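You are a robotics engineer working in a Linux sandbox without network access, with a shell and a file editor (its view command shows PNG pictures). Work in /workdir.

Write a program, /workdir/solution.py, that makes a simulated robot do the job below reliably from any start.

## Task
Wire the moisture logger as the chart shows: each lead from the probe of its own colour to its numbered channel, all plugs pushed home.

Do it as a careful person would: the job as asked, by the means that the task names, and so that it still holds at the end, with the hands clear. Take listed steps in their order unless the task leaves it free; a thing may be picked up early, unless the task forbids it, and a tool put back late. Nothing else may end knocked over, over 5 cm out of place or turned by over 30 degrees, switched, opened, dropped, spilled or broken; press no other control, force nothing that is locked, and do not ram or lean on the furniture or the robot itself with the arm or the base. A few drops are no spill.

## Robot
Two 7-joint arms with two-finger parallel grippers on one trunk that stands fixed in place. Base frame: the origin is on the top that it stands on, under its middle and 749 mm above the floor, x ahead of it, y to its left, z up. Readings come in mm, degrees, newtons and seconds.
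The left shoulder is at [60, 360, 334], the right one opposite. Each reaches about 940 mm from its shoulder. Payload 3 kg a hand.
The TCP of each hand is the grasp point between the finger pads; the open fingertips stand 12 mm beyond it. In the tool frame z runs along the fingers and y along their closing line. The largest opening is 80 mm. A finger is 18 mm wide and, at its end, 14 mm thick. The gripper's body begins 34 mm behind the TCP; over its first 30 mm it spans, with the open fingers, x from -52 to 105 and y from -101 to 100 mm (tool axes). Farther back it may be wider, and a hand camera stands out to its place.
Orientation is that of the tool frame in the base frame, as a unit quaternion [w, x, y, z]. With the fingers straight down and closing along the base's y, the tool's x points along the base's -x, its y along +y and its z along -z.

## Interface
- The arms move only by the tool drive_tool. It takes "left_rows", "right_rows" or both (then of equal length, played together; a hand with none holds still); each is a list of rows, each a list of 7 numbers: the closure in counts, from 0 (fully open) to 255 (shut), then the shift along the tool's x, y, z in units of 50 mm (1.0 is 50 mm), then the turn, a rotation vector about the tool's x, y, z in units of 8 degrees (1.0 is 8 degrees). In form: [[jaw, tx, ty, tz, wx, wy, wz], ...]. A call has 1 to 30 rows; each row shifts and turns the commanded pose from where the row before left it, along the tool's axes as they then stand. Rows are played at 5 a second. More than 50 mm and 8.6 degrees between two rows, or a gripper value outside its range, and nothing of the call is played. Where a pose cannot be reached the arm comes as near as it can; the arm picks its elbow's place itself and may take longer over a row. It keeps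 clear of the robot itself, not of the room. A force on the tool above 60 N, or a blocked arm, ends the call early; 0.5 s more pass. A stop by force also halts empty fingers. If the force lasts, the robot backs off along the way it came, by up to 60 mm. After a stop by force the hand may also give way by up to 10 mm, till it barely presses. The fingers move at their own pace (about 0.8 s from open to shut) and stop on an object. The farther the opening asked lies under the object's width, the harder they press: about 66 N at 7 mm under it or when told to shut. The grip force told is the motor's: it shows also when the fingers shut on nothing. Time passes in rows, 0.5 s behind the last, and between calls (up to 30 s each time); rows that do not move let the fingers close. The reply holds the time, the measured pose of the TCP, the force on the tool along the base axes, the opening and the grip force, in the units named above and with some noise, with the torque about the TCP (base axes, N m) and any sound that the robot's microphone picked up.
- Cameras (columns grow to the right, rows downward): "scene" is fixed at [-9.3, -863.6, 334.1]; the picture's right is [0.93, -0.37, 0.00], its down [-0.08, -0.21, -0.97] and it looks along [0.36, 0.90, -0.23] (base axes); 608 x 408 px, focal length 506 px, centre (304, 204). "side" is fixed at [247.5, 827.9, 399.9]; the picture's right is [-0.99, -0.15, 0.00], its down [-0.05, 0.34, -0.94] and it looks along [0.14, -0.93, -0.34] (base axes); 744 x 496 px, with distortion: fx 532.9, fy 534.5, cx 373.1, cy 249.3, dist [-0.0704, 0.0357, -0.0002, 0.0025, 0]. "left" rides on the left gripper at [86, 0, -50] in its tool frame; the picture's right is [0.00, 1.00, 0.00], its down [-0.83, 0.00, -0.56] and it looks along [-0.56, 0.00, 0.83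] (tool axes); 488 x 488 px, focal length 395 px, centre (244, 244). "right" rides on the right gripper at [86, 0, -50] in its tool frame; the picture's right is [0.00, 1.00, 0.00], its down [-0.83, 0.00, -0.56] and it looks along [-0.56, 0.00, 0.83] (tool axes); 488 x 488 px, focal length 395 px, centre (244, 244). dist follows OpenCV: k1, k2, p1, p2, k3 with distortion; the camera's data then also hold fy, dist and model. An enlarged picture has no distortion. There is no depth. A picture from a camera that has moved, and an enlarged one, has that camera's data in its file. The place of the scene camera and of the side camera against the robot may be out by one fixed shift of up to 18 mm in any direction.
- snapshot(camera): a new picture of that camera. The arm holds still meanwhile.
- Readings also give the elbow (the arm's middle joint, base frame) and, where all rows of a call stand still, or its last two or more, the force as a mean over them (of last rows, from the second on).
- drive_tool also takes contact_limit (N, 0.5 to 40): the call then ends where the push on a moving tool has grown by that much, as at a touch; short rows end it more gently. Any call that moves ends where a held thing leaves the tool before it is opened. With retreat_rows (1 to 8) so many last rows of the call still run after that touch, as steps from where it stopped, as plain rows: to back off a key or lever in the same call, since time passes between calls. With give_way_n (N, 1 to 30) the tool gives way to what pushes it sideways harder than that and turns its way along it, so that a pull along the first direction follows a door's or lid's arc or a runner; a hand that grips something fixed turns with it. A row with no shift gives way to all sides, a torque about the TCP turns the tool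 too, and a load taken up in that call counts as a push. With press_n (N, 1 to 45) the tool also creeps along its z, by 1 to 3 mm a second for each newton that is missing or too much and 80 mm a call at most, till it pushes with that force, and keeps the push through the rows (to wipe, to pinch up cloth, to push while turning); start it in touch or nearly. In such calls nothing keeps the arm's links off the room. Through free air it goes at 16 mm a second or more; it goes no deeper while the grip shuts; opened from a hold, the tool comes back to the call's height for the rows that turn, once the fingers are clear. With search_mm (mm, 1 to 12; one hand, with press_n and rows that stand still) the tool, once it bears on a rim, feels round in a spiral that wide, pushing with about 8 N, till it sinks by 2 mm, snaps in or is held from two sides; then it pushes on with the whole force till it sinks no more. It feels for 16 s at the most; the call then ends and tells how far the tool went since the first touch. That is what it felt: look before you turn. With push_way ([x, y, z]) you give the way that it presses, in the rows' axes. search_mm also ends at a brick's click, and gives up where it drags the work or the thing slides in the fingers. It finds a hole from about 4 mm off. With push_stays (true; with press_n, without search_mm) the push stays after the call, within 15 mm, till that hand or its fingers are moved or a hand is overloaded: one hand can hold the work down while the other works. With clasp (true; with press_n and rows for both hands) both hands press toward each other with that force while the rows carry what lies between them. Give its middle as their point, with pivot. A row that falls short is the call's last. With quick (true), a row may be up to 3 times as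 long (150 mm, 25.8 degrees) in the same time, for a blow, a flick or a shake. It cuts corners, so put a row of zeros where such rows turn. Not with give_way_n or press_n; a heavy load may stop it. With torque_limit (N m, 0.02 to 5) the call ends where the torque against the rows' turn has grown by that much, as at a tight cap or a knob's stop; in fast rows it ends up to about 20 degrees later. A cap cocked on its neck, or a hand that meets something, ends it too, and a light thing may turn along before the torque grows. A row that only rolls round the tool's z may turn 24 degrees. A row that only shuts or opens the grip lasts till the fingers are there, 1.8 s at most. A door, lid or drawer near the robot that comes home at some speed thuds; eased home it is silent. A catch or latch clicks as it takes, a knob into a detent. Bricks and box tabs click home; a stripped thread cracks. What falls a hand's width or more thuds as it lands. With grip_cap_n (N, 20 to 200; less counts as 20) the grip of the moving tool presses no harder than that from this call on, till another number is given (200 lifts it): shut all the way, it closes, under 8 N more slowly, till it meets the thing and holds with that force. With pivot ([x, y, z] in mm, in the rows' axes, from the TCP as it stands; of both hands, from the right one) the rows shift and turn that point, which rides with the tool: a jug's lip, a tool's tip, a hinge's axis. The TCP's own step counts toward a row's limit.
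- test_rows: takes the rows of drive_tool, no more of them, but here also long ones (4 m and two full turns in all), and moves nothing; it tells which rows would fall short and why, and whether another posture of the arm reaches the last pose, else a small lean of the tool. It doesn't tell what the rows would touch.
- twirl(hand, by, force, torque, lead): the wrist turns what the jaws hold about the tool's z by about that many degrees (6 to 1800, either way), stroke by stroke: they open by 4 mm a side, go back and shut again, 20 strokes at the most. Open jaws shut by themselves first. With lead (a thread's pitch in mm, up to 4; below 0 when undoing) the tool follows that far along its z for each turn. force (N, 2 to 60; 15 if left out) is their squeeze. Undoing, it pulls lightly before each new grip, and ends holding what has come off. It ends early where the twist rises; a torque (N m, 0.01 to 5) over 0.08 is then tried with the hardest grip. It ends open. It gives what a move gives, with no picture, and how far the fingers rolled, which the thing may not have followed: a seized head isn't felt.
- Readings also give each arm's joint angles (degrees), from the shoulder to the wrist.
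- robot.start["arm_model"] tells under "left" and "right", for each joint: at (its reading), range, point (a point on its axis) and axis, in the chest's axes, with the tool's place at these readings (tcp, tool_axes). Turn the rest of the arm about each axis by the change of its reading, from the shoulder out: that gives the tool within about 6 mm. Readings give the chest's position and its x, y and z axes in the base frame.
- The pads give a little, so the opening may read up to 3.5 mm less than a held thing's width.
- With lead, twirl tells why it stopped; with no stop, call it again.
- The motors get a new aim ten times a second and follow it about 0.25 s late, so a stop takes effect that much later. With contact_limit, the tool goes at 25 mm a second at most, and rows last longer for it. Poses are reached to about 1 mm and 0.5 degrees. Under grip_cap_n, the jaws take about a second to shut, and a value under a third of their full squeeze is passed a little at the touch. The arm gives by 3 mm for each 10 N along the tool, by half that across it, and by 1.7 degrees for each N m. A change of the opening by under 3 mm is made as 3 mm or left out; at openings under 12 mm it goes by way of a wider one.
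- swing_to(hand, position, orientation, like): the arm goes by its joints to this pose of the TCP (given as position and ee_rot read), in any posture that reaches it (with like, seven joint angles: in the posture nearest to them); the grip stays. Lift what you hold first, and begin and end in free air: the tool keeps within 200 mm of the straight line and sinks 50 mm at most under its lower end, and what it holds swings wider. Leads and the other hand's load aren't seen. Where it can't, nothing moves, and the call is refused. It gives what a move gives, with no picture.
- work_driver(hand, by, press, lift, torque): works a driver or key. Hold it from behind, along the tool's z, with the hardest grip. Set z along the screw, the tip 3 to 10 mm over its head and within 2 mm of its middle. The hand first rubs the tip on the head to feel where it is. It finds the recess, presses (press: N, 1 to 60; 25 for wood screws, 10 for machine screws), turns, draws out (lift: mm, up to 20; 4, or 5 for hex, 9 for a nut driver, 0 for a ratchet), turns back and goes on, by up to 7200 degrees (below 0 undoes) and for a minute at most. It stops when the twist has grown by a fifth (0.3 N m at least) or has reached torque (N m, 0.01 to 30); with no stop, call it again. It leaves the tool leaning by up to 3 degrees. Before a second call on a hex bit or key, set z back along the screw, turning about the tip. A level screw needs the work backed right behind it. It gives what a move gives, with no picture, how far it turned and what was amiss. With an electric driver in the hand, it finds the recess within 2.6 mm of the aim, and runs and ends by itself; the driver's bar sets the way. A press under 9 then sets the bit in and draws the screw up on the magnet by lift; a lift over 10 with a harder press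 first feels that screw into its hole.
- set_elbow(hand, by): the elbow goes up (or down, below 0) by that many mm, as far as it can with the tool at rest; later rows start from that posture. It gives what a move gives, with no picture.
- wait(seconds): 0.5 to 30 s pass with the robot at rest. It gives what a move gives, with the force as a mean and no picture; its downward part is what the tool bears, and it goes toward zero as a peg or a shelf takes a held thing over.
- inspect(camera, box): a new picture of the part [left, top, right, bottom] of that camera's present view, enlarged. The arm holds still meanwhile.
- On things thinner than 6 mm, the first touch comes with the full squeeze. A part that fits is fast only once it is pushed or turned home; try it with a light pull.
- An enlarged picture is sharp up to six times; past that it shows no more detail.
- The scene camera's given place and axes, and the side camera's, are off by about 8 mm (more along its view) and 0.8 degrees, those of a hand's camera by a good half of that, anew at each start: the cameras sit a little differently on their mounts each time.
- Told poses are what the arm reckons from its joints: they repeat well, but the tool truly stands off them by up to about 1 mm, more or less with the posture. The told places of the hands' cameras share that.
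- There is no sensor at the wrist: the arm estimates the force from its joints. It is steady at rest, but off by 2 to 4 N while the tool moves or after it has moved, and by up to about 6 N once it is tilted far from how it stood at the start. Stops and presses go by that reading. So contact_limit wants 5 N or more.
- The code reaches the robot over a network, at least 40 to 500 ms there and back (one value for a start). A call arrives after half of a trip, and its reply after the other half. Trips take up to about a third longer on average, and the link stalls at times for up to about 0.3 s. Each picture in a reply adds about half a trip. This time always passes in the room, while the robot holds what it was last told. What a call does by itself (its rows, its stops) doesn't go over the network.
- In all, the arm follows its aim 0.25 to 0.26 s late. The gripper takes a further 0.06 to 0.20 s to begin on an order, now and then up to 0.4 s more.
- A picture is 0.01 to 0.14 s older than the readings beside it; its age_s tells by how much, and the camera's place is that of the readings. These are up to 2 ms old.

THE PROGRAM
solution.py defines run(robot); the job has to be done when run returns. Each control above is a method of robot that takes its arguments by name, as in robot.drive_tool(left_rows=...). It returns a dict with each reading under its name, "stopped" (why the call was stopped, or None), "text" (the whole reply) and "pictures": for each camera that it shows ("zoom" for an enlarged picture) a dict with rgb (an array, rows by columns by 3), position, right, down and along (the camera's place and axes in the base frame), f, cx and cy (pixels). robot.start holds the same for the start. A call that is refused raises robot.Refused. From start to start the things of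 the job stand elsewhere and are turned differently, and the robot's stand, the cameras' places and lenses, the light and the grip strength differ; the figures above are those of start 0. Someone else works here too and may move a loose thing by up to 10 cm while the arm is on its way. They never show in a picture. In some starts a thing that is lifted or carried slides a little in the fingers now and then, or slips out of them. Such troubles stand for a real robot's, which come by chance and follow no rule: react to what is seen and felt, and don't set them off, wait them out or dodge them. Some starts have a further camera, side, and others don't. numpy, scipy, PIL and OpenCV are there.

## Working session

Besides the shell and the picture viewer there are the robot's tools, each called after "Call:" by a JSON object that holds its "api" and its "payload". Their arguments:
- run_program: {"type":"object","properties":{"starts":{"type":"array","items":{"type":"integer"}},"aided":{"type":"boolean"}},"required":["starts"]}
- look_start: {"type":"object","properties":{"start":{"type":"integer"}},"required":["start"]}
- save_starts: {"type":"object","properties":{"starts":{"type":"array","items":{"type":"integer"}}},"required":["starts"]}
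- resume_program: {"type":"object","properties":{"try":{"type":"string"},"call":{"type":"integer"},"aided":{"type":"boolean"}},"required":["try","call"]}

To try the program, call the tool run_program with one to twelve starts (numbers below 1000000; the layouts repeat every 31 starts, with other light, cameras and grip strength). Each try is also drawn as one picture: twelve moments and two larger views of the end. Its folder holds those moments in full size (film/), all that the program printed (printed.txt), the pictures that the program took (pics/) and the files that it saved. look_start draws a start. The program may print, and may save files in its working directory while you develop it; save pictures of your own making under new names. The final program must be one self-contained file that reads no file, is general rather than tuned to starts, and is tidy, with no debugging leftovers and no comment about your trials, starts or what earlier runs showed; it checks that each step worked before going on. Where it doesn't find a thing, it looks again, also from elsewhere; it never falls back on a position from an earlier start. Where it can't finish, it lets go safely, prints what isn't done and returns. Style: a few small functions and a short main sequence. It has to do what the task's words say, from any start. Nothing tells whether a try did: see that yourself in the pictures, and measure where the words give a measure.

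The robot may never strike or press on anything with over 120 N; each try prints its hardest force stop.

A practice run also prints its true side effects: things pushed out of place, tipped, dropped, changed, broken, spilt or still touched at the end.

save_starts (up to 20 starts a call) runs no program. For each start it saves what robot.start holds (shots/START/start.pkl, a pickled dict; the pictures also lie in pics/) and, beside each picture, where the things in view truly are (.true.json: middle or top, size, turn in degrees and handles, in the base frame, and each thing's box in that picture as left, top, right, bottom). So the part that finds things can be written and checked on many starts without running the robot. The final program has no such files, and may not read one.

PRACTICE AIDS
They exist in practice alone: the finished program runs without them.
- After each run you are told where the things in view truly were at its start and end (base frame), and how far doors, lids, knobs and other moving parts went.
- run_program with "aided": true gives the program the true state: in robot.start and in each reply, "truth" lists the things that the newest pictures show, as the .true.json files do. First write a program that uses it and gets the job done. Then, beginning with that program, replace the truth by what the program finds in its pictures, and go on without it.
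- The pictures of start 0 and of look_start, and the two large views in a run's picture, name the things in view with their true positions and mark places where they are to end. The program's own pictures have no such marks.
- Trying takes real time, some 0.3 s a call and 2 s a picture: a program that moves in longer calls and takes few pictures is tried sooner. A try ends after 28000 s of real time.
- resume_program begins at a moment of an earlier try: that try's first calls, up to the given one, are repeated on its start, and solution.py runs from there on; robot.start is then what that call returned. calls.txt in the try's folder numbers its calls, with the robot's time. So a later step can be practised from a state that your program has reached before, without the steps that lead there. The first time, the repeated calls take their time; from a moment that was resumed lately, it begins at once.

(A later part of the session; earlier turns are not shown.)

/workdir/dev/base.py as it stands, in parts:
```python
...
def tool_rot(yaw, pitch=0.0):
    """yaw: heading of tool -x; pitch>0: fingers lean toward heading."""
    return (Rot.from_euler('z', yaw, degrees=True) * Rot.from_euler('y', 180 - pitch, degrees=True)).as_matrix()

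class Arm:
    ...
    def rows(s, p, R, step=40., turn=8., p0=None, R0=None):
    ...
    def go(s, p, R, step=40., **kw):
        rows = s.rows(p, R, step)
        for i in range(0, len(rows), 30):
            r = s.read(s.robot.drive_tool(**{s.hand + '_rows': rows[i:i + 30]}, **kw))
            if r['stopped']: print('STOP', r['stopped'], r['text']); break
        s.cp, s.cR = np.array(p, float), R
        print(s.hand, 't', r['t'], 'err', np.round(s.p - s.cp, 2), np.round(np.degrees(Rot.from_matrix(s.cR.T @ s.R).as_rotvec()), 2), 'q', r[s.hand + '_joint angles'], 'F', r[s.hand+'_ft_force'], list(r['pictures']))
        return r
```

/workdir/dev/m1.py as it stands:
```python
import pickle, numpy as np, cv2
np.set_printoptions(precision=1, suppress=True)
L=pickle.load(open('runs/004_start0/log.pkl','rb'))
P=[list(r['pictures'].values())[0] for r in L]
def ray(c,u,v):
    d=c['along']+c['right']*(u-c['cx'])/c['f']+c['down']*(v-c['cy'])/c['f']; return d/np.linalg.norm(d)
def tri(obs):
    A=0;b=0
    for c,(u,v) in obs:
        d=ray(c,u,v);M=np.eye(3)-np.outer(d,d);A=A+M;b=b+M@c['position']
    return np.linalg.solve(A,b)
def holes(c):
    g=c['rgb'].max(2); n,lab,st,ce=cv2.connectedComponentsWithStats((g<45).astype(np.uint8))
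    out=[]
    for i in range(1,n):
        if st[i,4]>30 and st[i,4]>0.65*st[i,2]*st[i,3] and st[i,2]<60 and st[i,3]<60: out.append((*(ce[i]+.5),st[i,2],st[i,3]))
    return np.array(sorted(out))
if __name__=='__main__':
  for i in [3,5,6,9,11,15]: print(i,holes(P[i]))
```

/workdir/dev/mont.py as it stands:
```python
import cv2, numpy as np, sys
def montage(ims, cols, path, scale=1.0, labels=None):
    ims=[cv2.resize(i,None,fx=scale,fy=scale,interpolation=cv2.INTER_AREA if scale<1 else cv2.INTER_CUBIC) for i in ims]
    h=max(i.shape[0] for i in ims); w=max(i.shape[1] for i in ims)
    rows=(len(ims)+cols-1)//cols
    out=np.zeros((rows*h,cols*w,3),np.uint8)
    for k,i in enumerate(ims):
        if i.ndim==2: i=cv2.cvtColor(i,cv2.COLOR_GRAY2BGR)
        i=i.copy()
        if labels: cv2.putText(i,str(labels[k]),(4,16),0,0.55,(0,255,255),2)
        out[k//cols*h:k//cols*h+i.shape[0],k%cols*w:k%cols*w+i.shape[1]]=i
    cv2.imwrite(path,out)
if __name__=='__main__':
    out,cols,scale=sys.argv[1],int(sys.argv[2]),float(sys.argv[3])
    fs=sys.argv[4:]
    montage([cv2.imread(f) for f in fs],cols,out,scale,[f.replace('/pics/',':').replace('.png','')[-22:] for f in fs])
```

View /workdir/v/a.png

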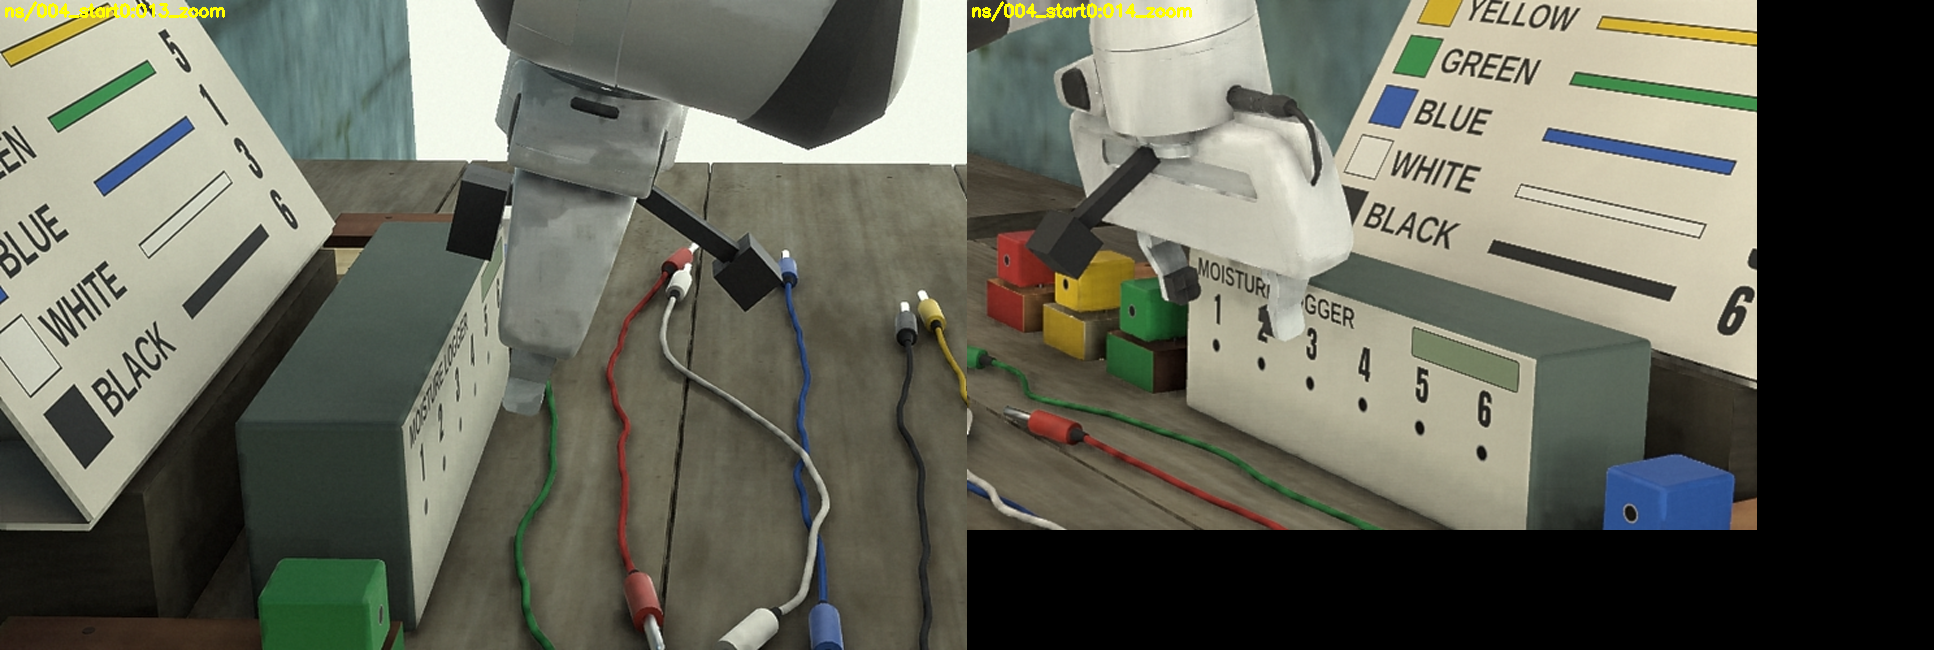

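```bash
cd /workdir; cat > dev/m2.py <<'E'
import sys; sys.path.insert(0,'dev')
from m1 import *
h3=holes(P[3]);h5=holes(P[5])[[0,1,3,5]]
H=[tri([(P[3],h3[2+i,:2]),(P[5],h5[i,:2])]) for i in range(4)]
print(np.array(H), np.linalg.norm(np.diff(H,axis=0),axis=1))
a=H[3]-H[0];a/=np.linalg.norm(a);n=np.cross(a,[0,0,1]);print('n',n*100)
def onp(c,u,v,p=H[0],n=n):
    d=ray(c,u,v);return c['position']+d*((p-c['position'])@n)/(d@n)
A=np.array([onp(P[3],*h[:2]) for h in h3[:6]]); print(A); C=A.mean(0)
def loc(p): return np.array([(p-C)@n,(p-C)@a,p[2]-C[2]])
k=2976/2100
for u,v in [(1602,193),(1908,163),(1750,277)]: print('face',loc(onp(P[3],(u-1575)*k,v*k)))
print('hole w',np.linalg.norm(onp(P[6],127.3-20,258.6)-onp(P[6],147.3,258.6)))
h9=holes(P[9]);h11=holes(P[11])[[0,2,3]]
for c,h in [(P[9],h9),(P[11],h11)]:
    for x in h: print('probe',loc(onp(c,*x[:2])), loc(onp(c,*x[:2],C,np.array([0,0,1.]))))
for i,uv in enumerate([(692,270),(749,261),(806,254)]):
    print('tri',loc(tri([(P[9],h9[i,:2]),(P[1],((uv[0]-525)*k,uv[1]*k))])))
# plug
c=P[13]
for nm,u,v in [('sleeve',683,1218),('b0',684,1240),('b1',685,1280),('tip',686,1311),('l',671,1255),('r',697,1255),('cl',677,1200),('cr',687,1200)]:
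    print(nm,onp(c,(u-525)*k,(v-1058)*k,np.array([0,0,-2.]),np.array([0,0,1.])))
# gripper outline in side zoom
from base import tool_rot
R=tool_rot(10,15);T=np.array([440,60,89.])
for nm,u,v,y in [('tip',523,413,47),('tipf',503,408,54),('tipb',541,415,54),('bf',498,335,100),('bf2',504,348,100),('bb',574,357,100),('uf',513,166,100),('ub',636,197,100),('box',446,252,10),('box',461,178,10),('box',490,259,10),('cam',745,310,13),('cam',783,277,13)]:
    print(nm,R.T@(onp(P[7],u/1.3,v/1.3,T+R[:,1]*y,R[:,1])-T))
E
python3 dev/m2.py
```

```text
[[484.4  -2.2  43.9]
 [481.9  45.6  41.7]
 [479.9  95.8  38.9]
 [472.4 144.7  39.8]] [47.9 50.3 49.5]
n [99.6  8.2 -0. ]
[[491.9 -94.4  47.8]
 [488.2 -48.5  46.5]
 [484.3  -1.6  44.8]
 [480.4  46.   43.2]
 [476.4  94.8  41.6]
 [472.4 144.5  40. ]]
face [   0.  -146.3  -34.3]
face [  0.  157.  -52.2]
face [ 0.  -2.3 57.7]
hole w 7.514466033072845
probe [  0.  214.3  -8.1] [ -8.9 217.2   0. ]
probe [  0.  310.  -11.8] [-12.6 307.2   0. ]
probe [  0.  410.2 -15.7] [-16.3 397.1   0. ]
probe [  -0.  -397.6   10.6] [  11.9 -404.     0. ]
probe [   0.  -316.4    6.4] [   7.  -316.6    0. ]
probe [   0.  -231.1    2.3] [   2.4 -229.9    0. ]
tri [  2.7 216.4  -9. ]
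tri [ -3.3 309.9  -8.7]
tri [ -8.9 401.5  -6.5]
sleeve [ 347.2 -322.4   -2. ]
b0 [ 349.3 -336.5   -2. ]
b1 [ 353.3 -366.6   -2. ]
tip [ 357.3 -394.9   -2. ]
l [ 343.1 -348.1   -2. ]
r [ 357.9 -346.    -2. ]
cl [ 343.  -312.3   -2. ]
cr [ 348.  -311.5   -2. ]
tip [-16.   47.    6.1]
tipf [-25.7  54.    2.9]
tipb [-7.7 54.   1.9]
bf [-35.2 100.  -49.8]
bf2 [-31.4 100.  -44.6]
bb [ -1.1 100.  -48.1]
uf [ -45.3  100.  -124.8]
ub [   7.5  100.  -124.7]
box [-69.6  10.  -50.5]
box [-70.3  10.  -88.2]
box [-48.4  10.  -52.3]
cam [ 76.8  13.  -58.8]
cam [ 90.1  13.  -79.7]
```

```bash
cd /workdir; cat >> dev/base.py <<'E'

LOG=[]
def snap(robot, cam, box=None, tag=None):
    r = robot.snapshot(camera=cam) if box is None else robot.inspect(camera=cam, box=box)
    c=list(r['pictures'].values())[0]; c['cam']=cam; c['tag']=tag; c['truth']=r.get('truth')
    LOG.append(c)
    return c
CAM=np.array([86.4,0,-50.5]); ALONG=np.array([-0.5625,0,0.8268])
def look(arm,target,dist,yaw,pitch):
    R=tool_rot(yaw,pitch)
    return arm.go(np.array(target)-R@(CAM+ALONG*dist),R)
def run(robot):
    import sys; sys.stdout=open('out.txt','w',buffering=1)
    np.set_printoptions(precision=2,suppress=True)
    try: main(robot)
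    finally: pickle.dump(LOG,open('log.pkl','wb'))
E
sed -i "s/        s.cp, s.cR = np.array(p, float), R$/        s.cp, s.cR = np.array(p, float), R\n        extra=[l for l in r['text'].split('\\\\n') if not l.startswith(('left_','right_','chest','t:'))]\n        print('   ',extra, {k:v for k,v in r.items() if not k.startswith(('left','right','chest','t','pic'))})/" dev/base.py
cat dev/base.py > solution.py; cat >> solution.py <<'E'
def main(robot):
    L, R = Arm(robot,'left'), Arm(robot,'right')
    R.go([330,-330,330], tool_rot(0,-30))
    L.go([330,330,330], tool_rot(0,-30))
    C=np.array([482,24,43.]); a=np.array([-0.13,0.99,0])
    for arm,s in ((L,1),(R,-1)):
        for off,d,yaw,pitch in [(300,330,0,-15),(300,260,-30,0),(300,260,30,0),(200,300,0,-5),(0,330,0,-10),(0,300,-40,10),(0,300,35,10),(0,260,0,20),(0,170,0,20),(60,150,-20,20),(-60,150,20,20),(-200,300,0,0),(0,400,0,-10)]:
            look(arm,C+a*off*s,d,8+s*yaw,pitch); robot.wait(seconds=0.5); snap(robot,arm.hand,tag='cal')
        arm.go([330,s*330,330], tool_rot(0,-30))
    t=time.time()
    def long(arm,wps):
        p0,R0=arm.cp,arm.cR; rows=[]
        for p,Rr in wps:
            rows+=arm.rows(p,Rr,1e4,1e4,p0,R0); p0,R0=np.array(p,float),Rr
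        t=time.time(); r=robot.test_rows(**{arm.hand+'_rows':rows}); print('TEST',wps[-1][0],{k:v for k,v in r.items() if k!='truth'},time.time()-t)
    long(L,[([367,151,100],tool_rot(109,20)),([367,151,5],tool_rot(109,20))])
    long(L,[([170,243,100],tool_rot(99,0)),([170,243,5],tool_rot(99,0))])
    long(R,[([170,243,100],tool_rot(99,0)),([170,243,5],tool_rot(99,0))])
    long(R,[([60,0,100],tool_rot(99,0)),([60,0,5],tool_rot(99,0))])
    long(R,[([0,0,200],tool_rot(99,0)),([0,0,5],tool_rot(99,0))])
    long(R,[([400,0,200],tool_rot(0,0))])
    L.go([380,150,250], tool_rot(0,0)); r=robot.wait(seconds=0.5); snap(robot,'left',tag='ref')
    for tgt,d,yaw,pitch in [([360,150,290],330,90,50),([380,150,290],300,70,50),([380,150,280],300,110,45)]:
        look(R,tgt,d,yaw,pitch); robot.wait(seconds=0.5); snap(robot,'right',tag='grip'); snap(robot,'right',[122,122,366,366],tag='gripz')
    robot.drive_tool(left_rows=[[255,0,0,0,0,0,0]]); snap(robot,'right',[122,122,366,366],tag='gripz'); snap(robot,'left',tag='shut')
    L.go([380,150,250], tool_rot(-60,0)); robot.wait(seconds=0.5);snap(robot,'left',tag='ref'); snap(robot,'right',tag='grip');snap(robot,'right',[122,122,366,366],tag='gripz')
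E
```

```text
(no output)
```

Call:
{"api": "run_program", "payload": {"starts": [0], "aided": true}}

```text
start 0: the program ran to its end; ended at 115 s after 111 calls; force stops 0; side effects: none; picture: runs/005_start0/film.png
truly, at the start (base frame, mm): red lead middle [427.0, -109.0, -6.0]; red plug middle [367.0, 151.0, -2.0], turned -161.0 degrees; red plug middle [438.0, -373.0, -2.0], turned -9.0 degrees; yellow lead middle [198.0, -20.0, -6.0]; yellow plug middle [170.0, 243.0, -2.0], turned -171.0 degrees; yellow plug middle [249.0, -283.0, -2.0], turned 11.0 degrees; green lead middle [435.0, 76.0, -6.0]; green plug middle [367.0, 328.0, -2.0], turned -151.0 degrees; green plug middle [497.0, -183.0, -2.0], turned 17.0 degrees; blue lead middle [318.0, -96.0, -6.0]; blue plug middle [282.0, 169.0, -2.0], turned -172.0 degrees; blue plug middle [357.0, -361.0, -2.0], turned 8.0 degrees; white lead middle [352.0, -72.0, -4.0]; white plug middle [322.0, 176.0, -2.0], turned -24.0 degrees; white plug middle [429.0, -319.0, -2.0], turned -179.0 degrees; black lead middle [247.0, 12.0, -6.0]
truly, at the end (base frame, mm): red lead middle [427.0, -109.0, -6.0]; red plug middle [367.0, 151.0, -2.0], turned -161.0 degrees; red plug middle [438.0, -373.0, -2.0], turned -9.0 degrees; yellow lead middle [198.0, -20.0, -6.0]; yellow plug middle [170.0, 243.0, -2.0], turned -171.0 degrees; yellow plug middle [249.0, -283.0, -2.0], turned 11.0 degrees; green lead middle [435.0, 76.0, -6.0]; green plug middle [367.0, 328.0, -2.0], turned -151.0 degrees; green plug middle [497.0, -183.0, -2.0], turned 17.0 degrees; blue lead middle [318.0, -96.0, -6.0]; blue plug middle [282.0, 169.0, -2.0], turned -172.0 degrees; blue plug middle [357.0, -361.0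, -2.0], turned 8.0 degrees; white lead middle [352.0, -72.0, -4.0]; white plug middle [322.0, 176.0, -2.0], turned -24.0 degrees; white plug middle [429.0, -319.0, -2.0], turned -179.0 degrees; black lead middle [247.0, 12.0, -6.0]
```

```bash
cd /workdir; cut -c1-700 runs/005_start0/out.txt | grep -v "^    \[\"[a-z]* joints allow a turn about the tool's z of: [^\"]*\"\] {'stopped': None}" | grep -v "^    \[\] {'stopped': None}"; python3 - <<'E'
import pickle,sys
sys.path.insert(0,'dev')
from mont import montage
L=pickle.load(open('runs/005_start0/log.pkl','rb'))
montage([c['rgb'][...,::-1] for c in L if c['tag']=='cal'],7,'v/a.png',0.5,list(range(30)))
montage([c['rgb'][::-1,::-1,::-1] for c in L if c['tag'] in('gripz','shut')],3,'v/b.png',1)
print([(i,c['tag']) for i,c in enumerate(L)][26:])
E
```

```text
right t 2.6 err [-0.4  0.5  0. ] [-0.03 -0.2   0.11] q [8.0, -29.4, -3.1, 145.8, 1.4, 93.3, 5.6] F [-0.3, -0.6, -0.6] []
left t 4.3 err [0.3 0.3 0. ] [ 0.08 -0.2   0.14] q [4.6, -29.4, -0.1, 145.7, 2.3, 93.3, 3.9] F [0.1, 0.1, 2.7] []
left t 5.6 err [-0.08  0.43 -0.25] [-0.26  0.41 -0.13] q [3.7, -22.7, 1.9, 147.5, 4.2, 70.3, 11.4] F [1.0, -0.1, 3.6] []
left t 8.7 err [-0.81 -0.32  0.33] [-0.04 -0.23  0.15] q [6.2, -27.9, -3.8, 167.1, -2.7, 40.6, -17.3] F [0.0, 0.9, 3.8] []
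left t 12.3 err [-0.74  0.35 -0.47] [-0.15  0.07  0.08] q [0.5, -24.6, 13.8, 164.1, 8.7, 40.4, 44.4] F [1.2, 1.2, 3.0] []
left t 15.2 err [-0.81  0.22 -0.37] [ 0.1  -0.05  0.32] q [10.7, -23.9, 12.5, 155.6, 9.6, 52.5, 23.5] F [-1.7, 2.6, 3.5] []
left t 18.4 err [-1.17 -0.77 -0.5 ] [-0.22 -0.13 -0.08] q [17.0, -1.1, 24.2, 126.8, 8.9, 61.1, 44.4] F [-0.6, 0.5, 3.5] []
left t 21.7 err [-0.53  0.55 -0.44] [ 0.08 -0.17  0.17] q [21.5, -15.9, 20.6, 156.5, 8.0, 28.6, 3.0] F [1.3, 2.0, 2.8] []
left t 25.8 err [-0.9   0.   -0.54] [-0.14 -0.04 -0.23] q [14.5, 8.5, 39.3, 127.1, -20.3, 49.4, 110.6] F [1.6, 1.5, 1.9] []
left t 28.8 err [-1.    0.36 -0.88] [-0.01 -0.22  0.43] q [12.2, -0.4, 37.7, 147.7, -39.3, 27.1, 92.0] F [-0.4, 1.9, 1.6] []
left t 31.7 err [-0.21  0.19 -0.37] [-0.04 -0.11  0.32] q [10.8, 15.6, 29.8, 137.8, -59.0, 26.3, 100.0] F [0.3, 0.9, 2.3] []
left t 34.5 err [-0.77  0.57 -0.68] [-0.   -0.26  0.24] q [3.5, 13.3, 23.7, 144.9, -73.8, 10.4, 85.2] F [1.8, 0.8, 2.7] []
left t 37.7 err [-0.68  0.01 -0.28] [-0.21 -0.22 -0.18] q [19.0, 27.2, 29.5, 121.1, -53.1, 42.0, 116.1] F [0.4, 3.5, 0.6] []
left t 40.8 err [-1.35  0.46 -0.84] [-0.11 -0.01  0.09] q [15.9, 32.8, 47.7, 98.6, -27.3, 61.0, 80.6] F [0.8, -0.7, 3.0] []
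left t 44.1 err [ 0.18  0.42 -0.33] [ 0.2  -0.09  0.31] q [-15.0, -14.3, 54.8, 124.6, 19.9, 71.8, 38.4] F [-1.0, -0.7, 2.0] []
left t 47.9 err [-1.   0.3  0.1] [ 0.05 -0.2   0.25] q [-18.2, -31.6, 20.3, 145.6, 8.9, 94.5, -5.4] F [-1.0, -0.1, 1.8] []
right t 49.7 err [-0.08  0.23 -0.25] [-0.04  0.32  0.01] q [10.9, -7.8, -0.3, 132.8, 0.8, 70.4, 2.3] F [-0.5, -0.9, 0.0] []
right t 52.9 err [-0.34  0.55  0.13] [-0.04  0.11  0.08] q [11.4, -10.8, -4.6, 151.5, -1.4, 39.3, -29.9] F [-0.8, -0.7, 0.3] []
right t 56.7 err [-0.71  0.78 -0.07] [-0.04 -0.23  0.26] q [8.9, -10.4, 6.6, 151.1, 1.7, 39.1, 36.2] F [-0.1, -1.4, -0.1] []
right t 59.5 err [-0.61  0.42  0.33] [ 0.11  0.06 -0.03] q [16.1, -12.3, 8.3, 144.8, 3.9, 52.3, 13.5] F [-0.5, -1.1, -0.6] []
right t 62.8 err [-0.67  0.63 -0.3 ] [ 0.2  -0.09  0.31] q [25.1, 3.7, 19.5, 120.9, 5.0, 63.8, 34.3] F [-0.2, -1.1, 0.0] []
right t 66.1 err [-0.18 -0.04  0.46] [-0.1  -0.22  0.03] q [26.0, -10.1, 15.4, 150.8, 8.2, 29.1, -13.5] F [-1.3, -0.2, -0.6] []
right t 70.3 err [-0.08  0.61  0.26] [-0.    0.09  0.18] q [26.4, 7.6, 29.9, 127.7, -19.1, 46.2, 96.6] F [0.1, -0.6, -0.6] []
right t 73.4 err [-0.6   0.06  0.12] [-0.08 -0.33 -0.02] q [22.6, 0.8, 26.5, 147.7, -41.2, 20.8, 78.4] F [-0.6, -0.5, -0.8] []
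right t 76.1 err [-0.01 -0.21 -0.87] [0.05 0.04 0.19] q [22.1, 17.4, 20.0, 135.1, -56.9, 19.8, 85.3] F [-1.3, -0.6, 0.1] []
right t 78.8 err [-0.28 -0.29 -0.08] [-0.27 -0.   -0.17] q [10.6, 17.6, 18.7, 140.3, -61.0, 5.8, 59.2] F [-0.8, -0.5, -0.4] []
right t 82.2 err [-0.37  0.87 -0.68] [ 0.29 -0.19 -0.15] q [33.0, 26.6, 18.1, 120.2, -49.8, 34.4, 102.3] F [-0.3, -0.6, 0.0] []
    ['right hand out of reach, approached as far as the arm can: row 4 (row 4: the arm would meet the other arm; short by 12.0 mm and 2.0 degrees)', "right joints allow a turn about the tool's z of: [40.0, -110.0]"] {'stopped': None}
right t 85.0 err [ 20.15 -32.04 -33.94] [ 0.95 -5.33  5.36] q [28.1, 25.6, 33.9, 108.3, -24.8, 50.3, 72.4] F [-1.1, -0.3, -0.2] []
right t 88.3 err [ -8.52 -32.48 -32.83] [-0.07 -5.48  5.14] q [10.8, -11.5, 33.2, 132.0, 9.9, 61.9, 35.3] F [-0.8, -1.1, -0.8] []
right t 92.2 err [-37.2 -25.2 -39.4] [-2.86 -5.26  4.46] q [-3.5, -39.4, 2.6, 158.5, 3.5, 85.5, 2.2] F [0.1, -1.0, -0.9] []
TEST [367, 151, 5] {'stopped': None, 'text': 'every row is in reach', 'every row is in reach': '', 'pictures': {}} 0.14262056350708008
TEST [170, 243, 5] {'stopped': None, 'text': "left hand would fall short: row 1, 2 (row 1: the arm would meet the robot's body; short by 135.0 mm and 48.0 degrees; no clear posture reaches the last pose from here; it does with the tool turned by [-2.0, 15.0, 0.0] degrees about the base axes)", 'left hand would fall short': "row 1, 2 (row 1: the arm would meet the robot's body; short by 135.0 mm and 48.0 degrees; no clear posture reaches the last pose from here; it does with the tool turned by [-2.0, 15.0, 0.0] degrees about the base axes)", 'pictures': {}} 0.2303633689880371
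TEST [170, 243, 5] {'stopped': None, 'text': 'every row is in reach', 'every row is in reach': '', 'pictures': {}} 0.14954137802124023
TEST [60, 0, 5] {'stopped': None, 'text': "right hand would fall short: row 1, 2 (row 1: the arm would meet the robot's body; short by 119.0 mm and 25.0 degrees; no clear posture reaches the last pose from here)", 'right hand would fall short': "row 1, 2 (row 1: the arm would meet the robot's body; short by 119.0 mm and 25.0 degrees; no clear posture reaches the last pose from here)", 'pictures': {}} 0.26964855194091797
TEST [0, 0, 5] {'stopped': None, 'text': "right hand would fall short: row 1, 2 (row 1: the arm would meet the robot's body; short by 93.0 mm and 20.0 degrees; no clear posture reaches the last pose from here)", 'right hand would fall short': "row 1, 2 (row 1: the arm would meet the robot's body; short by 93.0 mm and 20.0 degrees; no clear posture reaches the last pose from here)", 'pictures': {}} 0.26057004928588867
TEST [400, 0, 200] {'stopped': None, 'text': 'every row is in reach', 'every row is in reach': '', 'pictures': {}} 0.12876009941101074
left t 95.1 err [-0.8  0.4  0.2] [-0.23  0.11  0.  ] q [-9.4, -29.9, 43.9, 153.9, 26.0, 51.8, 13.5] F [0.1, 0.3, 2.5] []
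right t 100.2 err [-17.   -28.89 -35.91] [ 7.53  0.39 -0.74] q [58.5, -47.6, -24.6, 171.6, 46.2, 21.1, -91.0] F [-2.6, -0.8, -0.3] []
right t 103.3 err [-12.84 -24.46 -40.29] [ 7.56 -1.62 -0.4 ] q [96.4, -44.0, -27.1, 173.1, 72.1, -24.8, -82.5] F [-2.3, -1.1, 0.2] []
right t 107.0 err [-13.79 -36.62 -28.05] [6.92 2.02 0.18] q [58.5, -19.9, -30.5, 143.9, 44.2, 47.4, -107.9] F [-3.4, -0.5, -0.3] []
left t 113.0 err [-0.4  0.9 -0.2] [-0.1   0.06  0.26] q [1.4, -26.1, 32.9, 154.6, 18.2, 49.2, -40.9] F [1.2, 0.0, 3.4] []
[(26, 'ref'), (27, 'grip'), (28, 'gripz'), (29, 'grip'), (30, 'gripz'), (31, 'grip'), (32, 'gripz'), (33, 'gripz'), (34, 'shut'), (35, 'ref'), (36, 'grip'), (37, 'gripz')]
```

View /workdir/v/a.png

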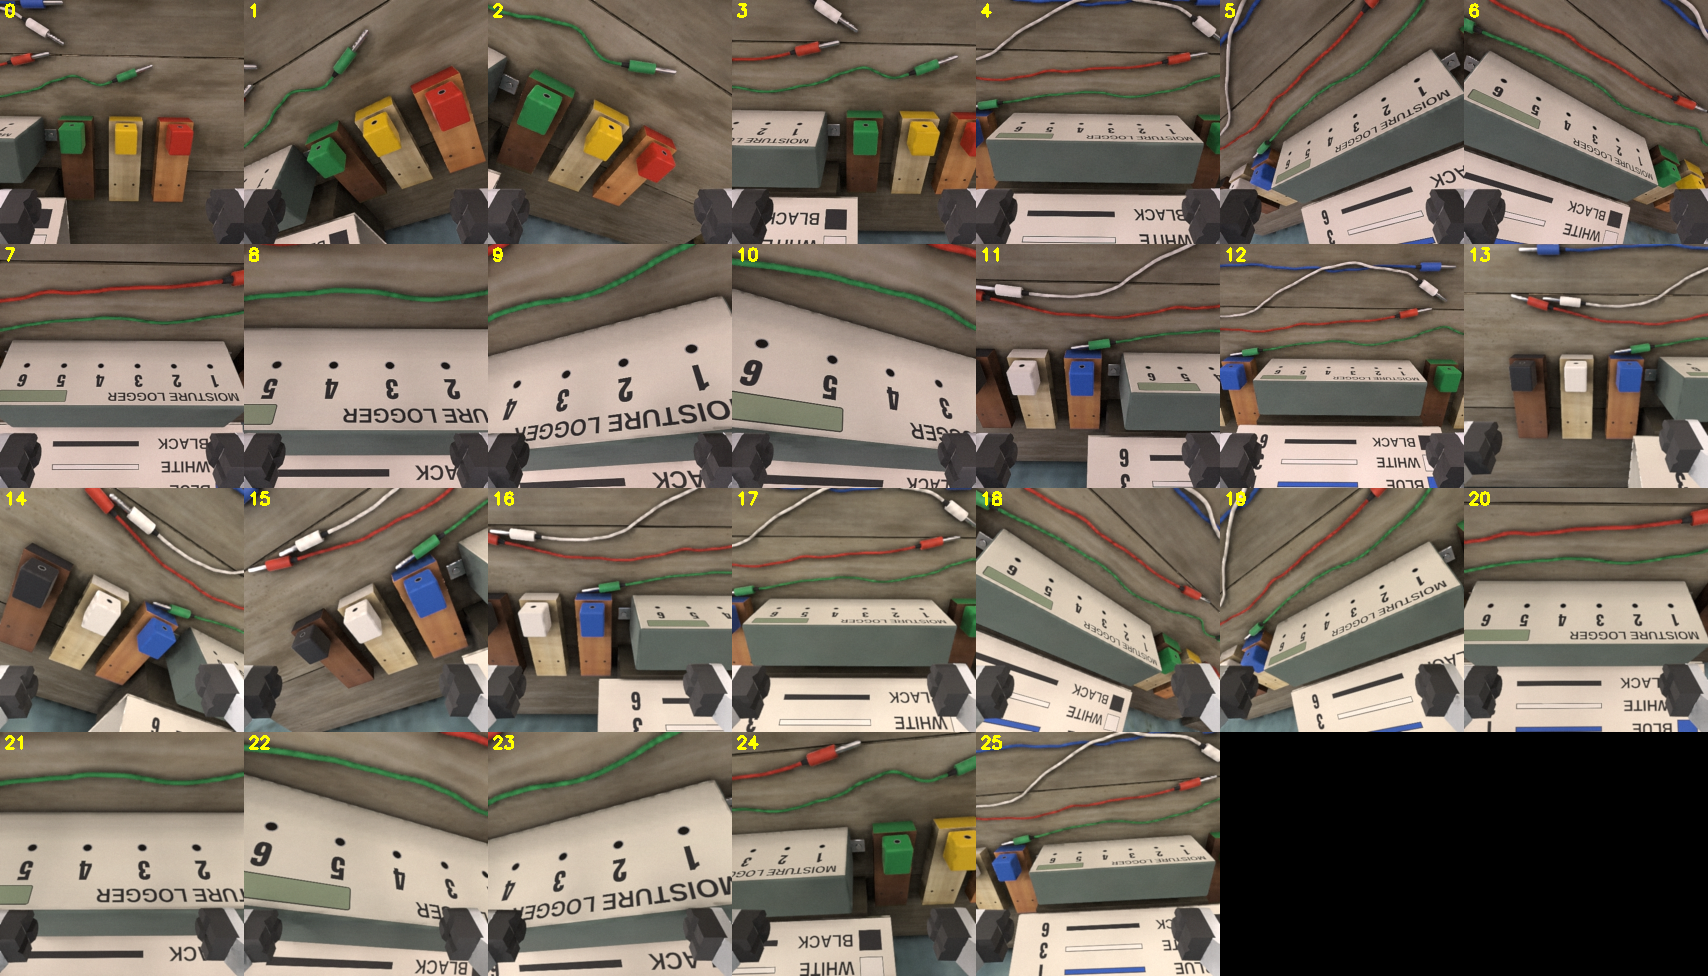

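View /workdir/v/b.png

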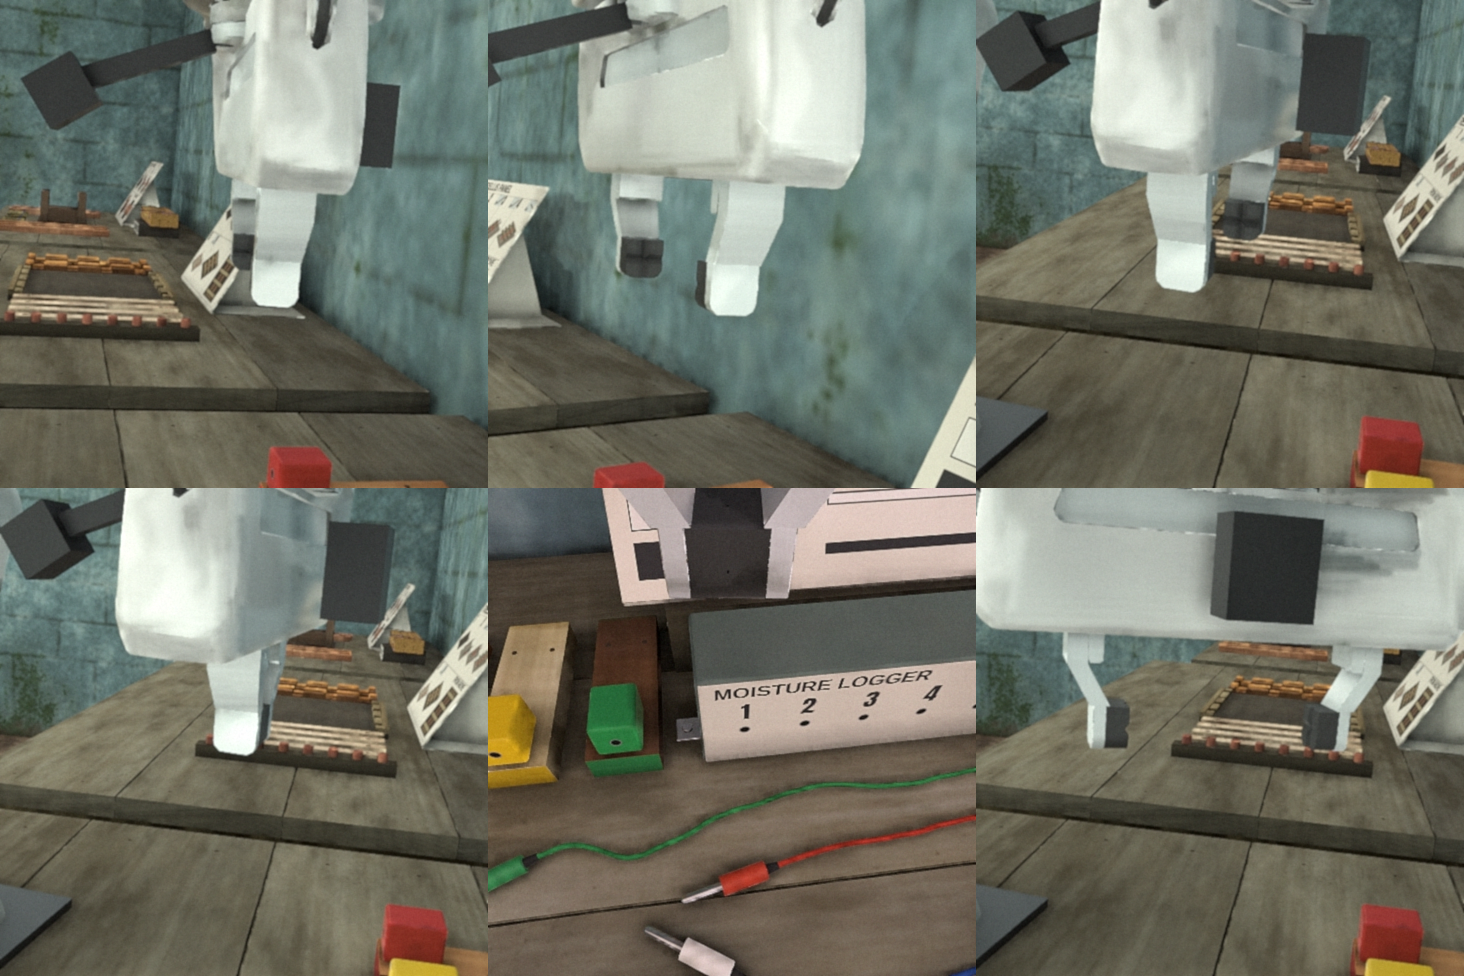

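```bash
cd /workdir; cat > dev/ba.py <<'E'
import pickle, numpy as np, cv2, time
from scipy.optimize import least_squares
from scipy.spatial.transform import Rotation as Rot
np.set_printoptions(precision=2, suppress=True, linewidth=150)
L=pickle.load(open('runs/005_start0/log.pkl','rb'))
def pose(c,m):
    A=np.stack([c['right'],c['down'],c['along']],1)
    return c['position']+A@m[:3], A@Rot.from_rotvec(np.radians(m[3:6])).as_matrix()
def rays(c,uv,m):
    o,A=pose(c,m); uv=np.atleast_2d(uv); f=c['f']*(1+(m[6]/100 if len(m)>6 else 0))
    x=(uv-[c['cx'],c['cy']])/f
    if len(m)>7: x=x*(1+m[7]/100*(x**2).sum(1,keepdims=True))
    d=np.c_[x,np.ones(len(uv))]@A.T
    return o,d/np.linalg.norm(d,axis=1,keepdims=True)
def tri(obs):
    A=0;b=0
    for o,d in obs:
        d=d.ravel();M=np.eye(3)-np.outer(d,d);A=A+M;b=b+M@o
    p=np.linalg.solve(A,b)
    return p,np.array([np.linalg.norm(np.cross(p-o,d.ravel())) for o,d in obs])
sift=cv2.SIFT_create(contrastThreshold=0.015, enable_precise_upscale=True)
def feats(c):
    g=cv2.cvtColor(c['rgb'],cv2.COLOR_RGB2GRAY); m=np.full(g.shape,255,np.uint8); m[325:,:110]=0; m[325:,378:]=0
    k,d=sift.detectAndCompute(g,m); return np.array([x.pt for x in k])+.5,d
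def epi(a,b,ua,ub,m):
    o1,d1=rays(a,ua,m);o2,d2=rays(b,ub,m); t=o2-o1
    n1=np.cross(t,d1); n2=np.cross(t,d2)
    return (n1*d2).sum(1)/np.sqrt((n1**2).sum(1)+(n2**2).sum(1))*395
def calib(C,n=6):
    F=[feats(c) for c in C]; pairs=[]
    for i in range(len(C)):
        for j in range(i):
            ms=[(a.queryIdx,a.trainIdx) for a,b in cv2.BFMatcher().knnMatch(F[i][1],F[j][1],k=2) if a.distance<.75*b.distance]
            if len(ms)<8: continue
            ms=np.array(ms); ua,ub=F[i][0][ms[:,0]],F[j][0][ms[:,1]]
            ok=abs(epi(C[i],C[j],ua,ub,np.zeros(6)))<10
            if ok.sum()>=8: pairs.append((C[i],C[j],ua[ok],ub[ok]))
    r=least_squares(lambda m:np.concatenate([epi(*p,m) for p in pairs]),np.zeros(n),loss='cauchy',f_scale=.5)
    print(len(pairs),len(r.fun),np.median(abs(r.fun)),r.x); return r.x
if __name__=='__main__':
    M={}
    for h in ('left','right'):
        C=[c for c in L if c['tag']=='cal' and c['cam']==h]
        calib(C,8); M[h]=calib(C); calib(C[:4]); calib(C[4:9])
    pickle.dump(M,open('dev/M0.pkl','wb'))
E
python3 dev/ba.py
cat > dev/ba2.py <<'E'
import sys; sys.path.insert(0,'dev')
from ba import *
M=pickle.load(open('dev/M0.pkl','rb'))
def proj(c,P,m):
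    o,A=pose(c,m); q=(np.atleast_2d(P)-o)@A; return q[:,:2]/q[:,2:]*c['f']*(1+(m[6]/100 if len(m)>6 else 0))+[c['cx'],c['cy']]
C0=np.array([482,24,43.]); a=np.array([-0.1,0.995,0])
P=np.array([C0+a*s for s in [400,310,220,120,72,24,-24,-72,-120,-220,-310,-400]])
def holes(c):
    g=c['rgb'].max(2).astype(np.float32); bg=cv2.medianBlur(c['rgb'].max(2),31).astype(np.float32)
    n,lab,st,ce=cv2.connectedComponentsWithStats((g<0.55*bg).astype(np.uint8)); out=[]
    for i in range(1,n):
        if 12<st[i,4]<500:
            y,x=np.nonzero(lab==i); cov=np.cov(x,y)+np.eye(2)/12
            if st[i,4]>0.92*4*np.pi*np.sqrt(np.linalg.det(cov)): out.append(ce[i]+.5)
    return np.array(out)
C=[c for c in L if c['tag']=='cal']; H=[holes(c) for c in C]
for gate in (14,6,3):
    obs=[]
    for c,h in zip(C,H):
        if not len(h): continue
        for k,uv in enumerate(proj(c,P,M[c['cam']])):
            d=np.linalg.norm(h-uv,axis=1)
            if d.min()<gate: obs.append((c,k,h[d.argmin()]))
    def res(x):
        m={'left':x[:6],'right':x[6:12]}; Q=x[12:].reshape(-1,3)
        return np.r_[np.concatenate([proj(c,Q[k],m[c['cam']])[0]-uv for c,k,uv in obs]),(Q-P).ravel()*.001]
    r=least_squares(res,np.r_[M['left'],M['right'],P.ravel()],loss='cauchy',f_scale=1); x=r.x
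    M={'left':x[:6],'right':x[6:12]}; P=x[12:].reshape(-1,3)
    print(len(obs),np.median(abs(r.fun)),np.percentile(abs(r.fun),90),M)
c0=P[3:9].mean(0); a=P[3]-P[8]; a[2]=0;a/=np.linalg.norm(a); n=np.cross(a,[0,0,1]); W=np.stack([n,a,[0,0,1]],1)
print(c0,np.degrees(np.arctan2(n[1],n[0]))); print(np.c_[(P-c0)@W,np.bincount([k for c,k,uv in obs],minlength=12)])
pickle.dump((M,c0,W),open('dev/M1.pkl','wb'))
E
python3 dev/ba2.py
```

```text
50 1769 0.2914942644642403 [-1.48 -0.49  7.31  0.13  0.03  0.04  0.28 -0.16]
50 1769 0.2970494008239744 [-1.43 -0.28  7.88  0.15  0.02  0.04]
6 258 0.5917534789342118 [-1.61 -2.52  9.56 -0.08  0.12  0.08]
9 442 0.14819515486806556 [-1.44 -0.48  7.94  0.12  0.02  0.01]
55 2219 0.29793978715741243 [ 3.37  3.66  3.77  0.05  0.07  0.57 -0.17  0.04]
55 2219 0.29764865440521315 [3.34 3.52 3.39 0.04 0.07 0.57]
6 378 0.42251653485882723 [3.4  4.21 1.73 0.15 0.1  0.37]
10 445 0.21357844498044273 [3.23 3.93 2.2  0.1  0.12 0.2 ]
61 0.061276944115292054 0.2740151975788166 {'left': array([-1.66,  1.09,  7.14,  0.25,  0.08,  0.09]), 'right': array([3.29, 3.63, 3.09, 0.05, 0.07, 0.58])}
73 0.06103194136012746 0.2943507179440758 {'left': array([-1.55,  1.21,  7.1 ,  0.26,  0.08,  0.08]), 'right': array([3.47, 3.67, 3.  , 0.04, 0.06, 0.56])}
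73 0.06103194136012746 0.2943507179440758 {'left': array([-1.55,  1.21,  7.1 ,  0.26,  0.08,  0.08]), 'right': array([3.47, 3.67, 3.  , 0.04, 0.06, 0.56])}
[487.06  20.6   39.03] 6.994615574961421
[[  -0.16  399.9     0.74    1.  ]
 [   0.35  310.03   -0.2     4.  ]
 [   1.3   220.14   -1.52    2.  ]
 [   0.03  120.02   -0.05    8.  ]
 [   0.03   71.97   -0.03   11.  ]
 [  -0.05   23.96    0.03   13.  ]
 [  -0.08  -24.03    0.09   12.  ]
 [   0.03  -71.94   -0.     10.  ]
 [   0.03 -119.98   -0.04    7.  ]
 [  -0.84 -220.14    1.02    2.  ]
 [  -0.37 -309.92    0.23    3.  ]
 [ -13.38 -395.92    3.97    0.  ]]
```

```bash
cd /workdir; cat > dev/m3.py <<'E'
import sys; sys.path.insert(0,'dev')
from ba import *
from mont import montage
M,c0,W=pickle.load(open('dev/M1.pkl','rb'))
def proj(c,P):
    o,A=pose(c,M[c['cam']]); q=(P-o)@A; return q[...,:2]/q[...,2:]*c['f']+[c['cx'],c['cy']]
def rect(c,o,u,v,ur,vr,s,grid=10):
    U,V=np.meshgrid(np.arange(ur[0],ur[1],1/s),np.arange(vr[0],vr[1],1/s))
    uv=(proj(c,o+U[...,None]*u+V[...,None]*v)-.5).astype(np.float32)
    im=cv2.remap(c['rgb'],uv[...,0],uv[...,1],cv2.INTER_CUBIC)[...,::-1].copy(); g=im.copy()
    for a in range(int(np.ceil(ur[0]/grid))*grid,ur[1],grid):
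        x=int((a-ur[0])*s); cv2.line(g,(x,0),(x,9999),(255,255,0),1)
        if a%(2*grid)==0: cv2.putText(im,str(a),(x-8,12),0,.4,(0,255,255))
    for a in range(int(np.ceil(vr[0]/grid))*grid,vr[1],grid):
        y=int((a-vr[0])*s); cv2.line(g,(0,y),(9999,y),(255,255,0),1)
        if a%(2*grid)==0: cv2.putText(im,str(a),(0,y+4),0,.4,(0,255,255))
    return cv2.addWeighted(im,.8,g,.2,0)
if __name__=='__main__':
    n,a,z=W.T
    ims=[rect(L[8],c0,-a,-z,(-70,70),(-70,60),4), rect(L[1],c0,-a,-z,(-380,-240),(-70,60),4), rect(L[7],c0,-a,-z,(-170,-30),(-70,60),4),
     rect(L[0],c0+16*z,-a,-n,(-450,-170),(-200,60),2),rect(L[13],c0+16*z,-a,-n,(170,450),(-200,60),2),rect(L[13],c0-18*z,-a,-n,(170,450),(-200,60),2)]
    def tool(c):
        A=np.stack([c['right'],c['down'],c['along']],1); R=A@np.array([[0,1,0],[-.8268,0,-.5625],[-.5625,0,.8268]]); return c['position']-R@[86.4,0,-50.5],R
    T,R=tool(L[26]); T2,R2=tool(L[35])
    ims+=[rect(L[28],T,R[:,0],R[:,2],(-66,120),(-130,40),3),rect(L[37],T2,R2[:,1],R2[:,2],(-80,106),(-130,40),3),rect(L[28],T-100*R[:,1],R[:,0],R[:,2],(-66,120),(-130,40),3)]
    montage(ims,3,'v/a.png')
    def t(obs):
        rs=[]
        for i,u,v in obs:
            o,d=rays(L[i],[488-u%488,488-v%488],M['right']); TT,RR=(T2,R2) if i==37 else (T,R); rs.append(((o-TT)@RR,d@RR))
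        return tri(rs)
    print('box',t([(28,392,167),(32,1352,134),(37,1314,624)]))
    print('box',t([(32,1362,133),(37,1227,619)]))
    print('cam',t([(28,54,128),(32,1012,91)]))
E
python3 dev/m3.py
```

```text
box (array([-54.54,  12.33, -44.18]), array([5.28, 6.05, 2.32]))
box (array([-54.84, -16.72, -45.23]), array([0.28, 0.28]))
cam (array([ 94.31,  -6.32, -48.64]), array([0.24, 0.23]))
```

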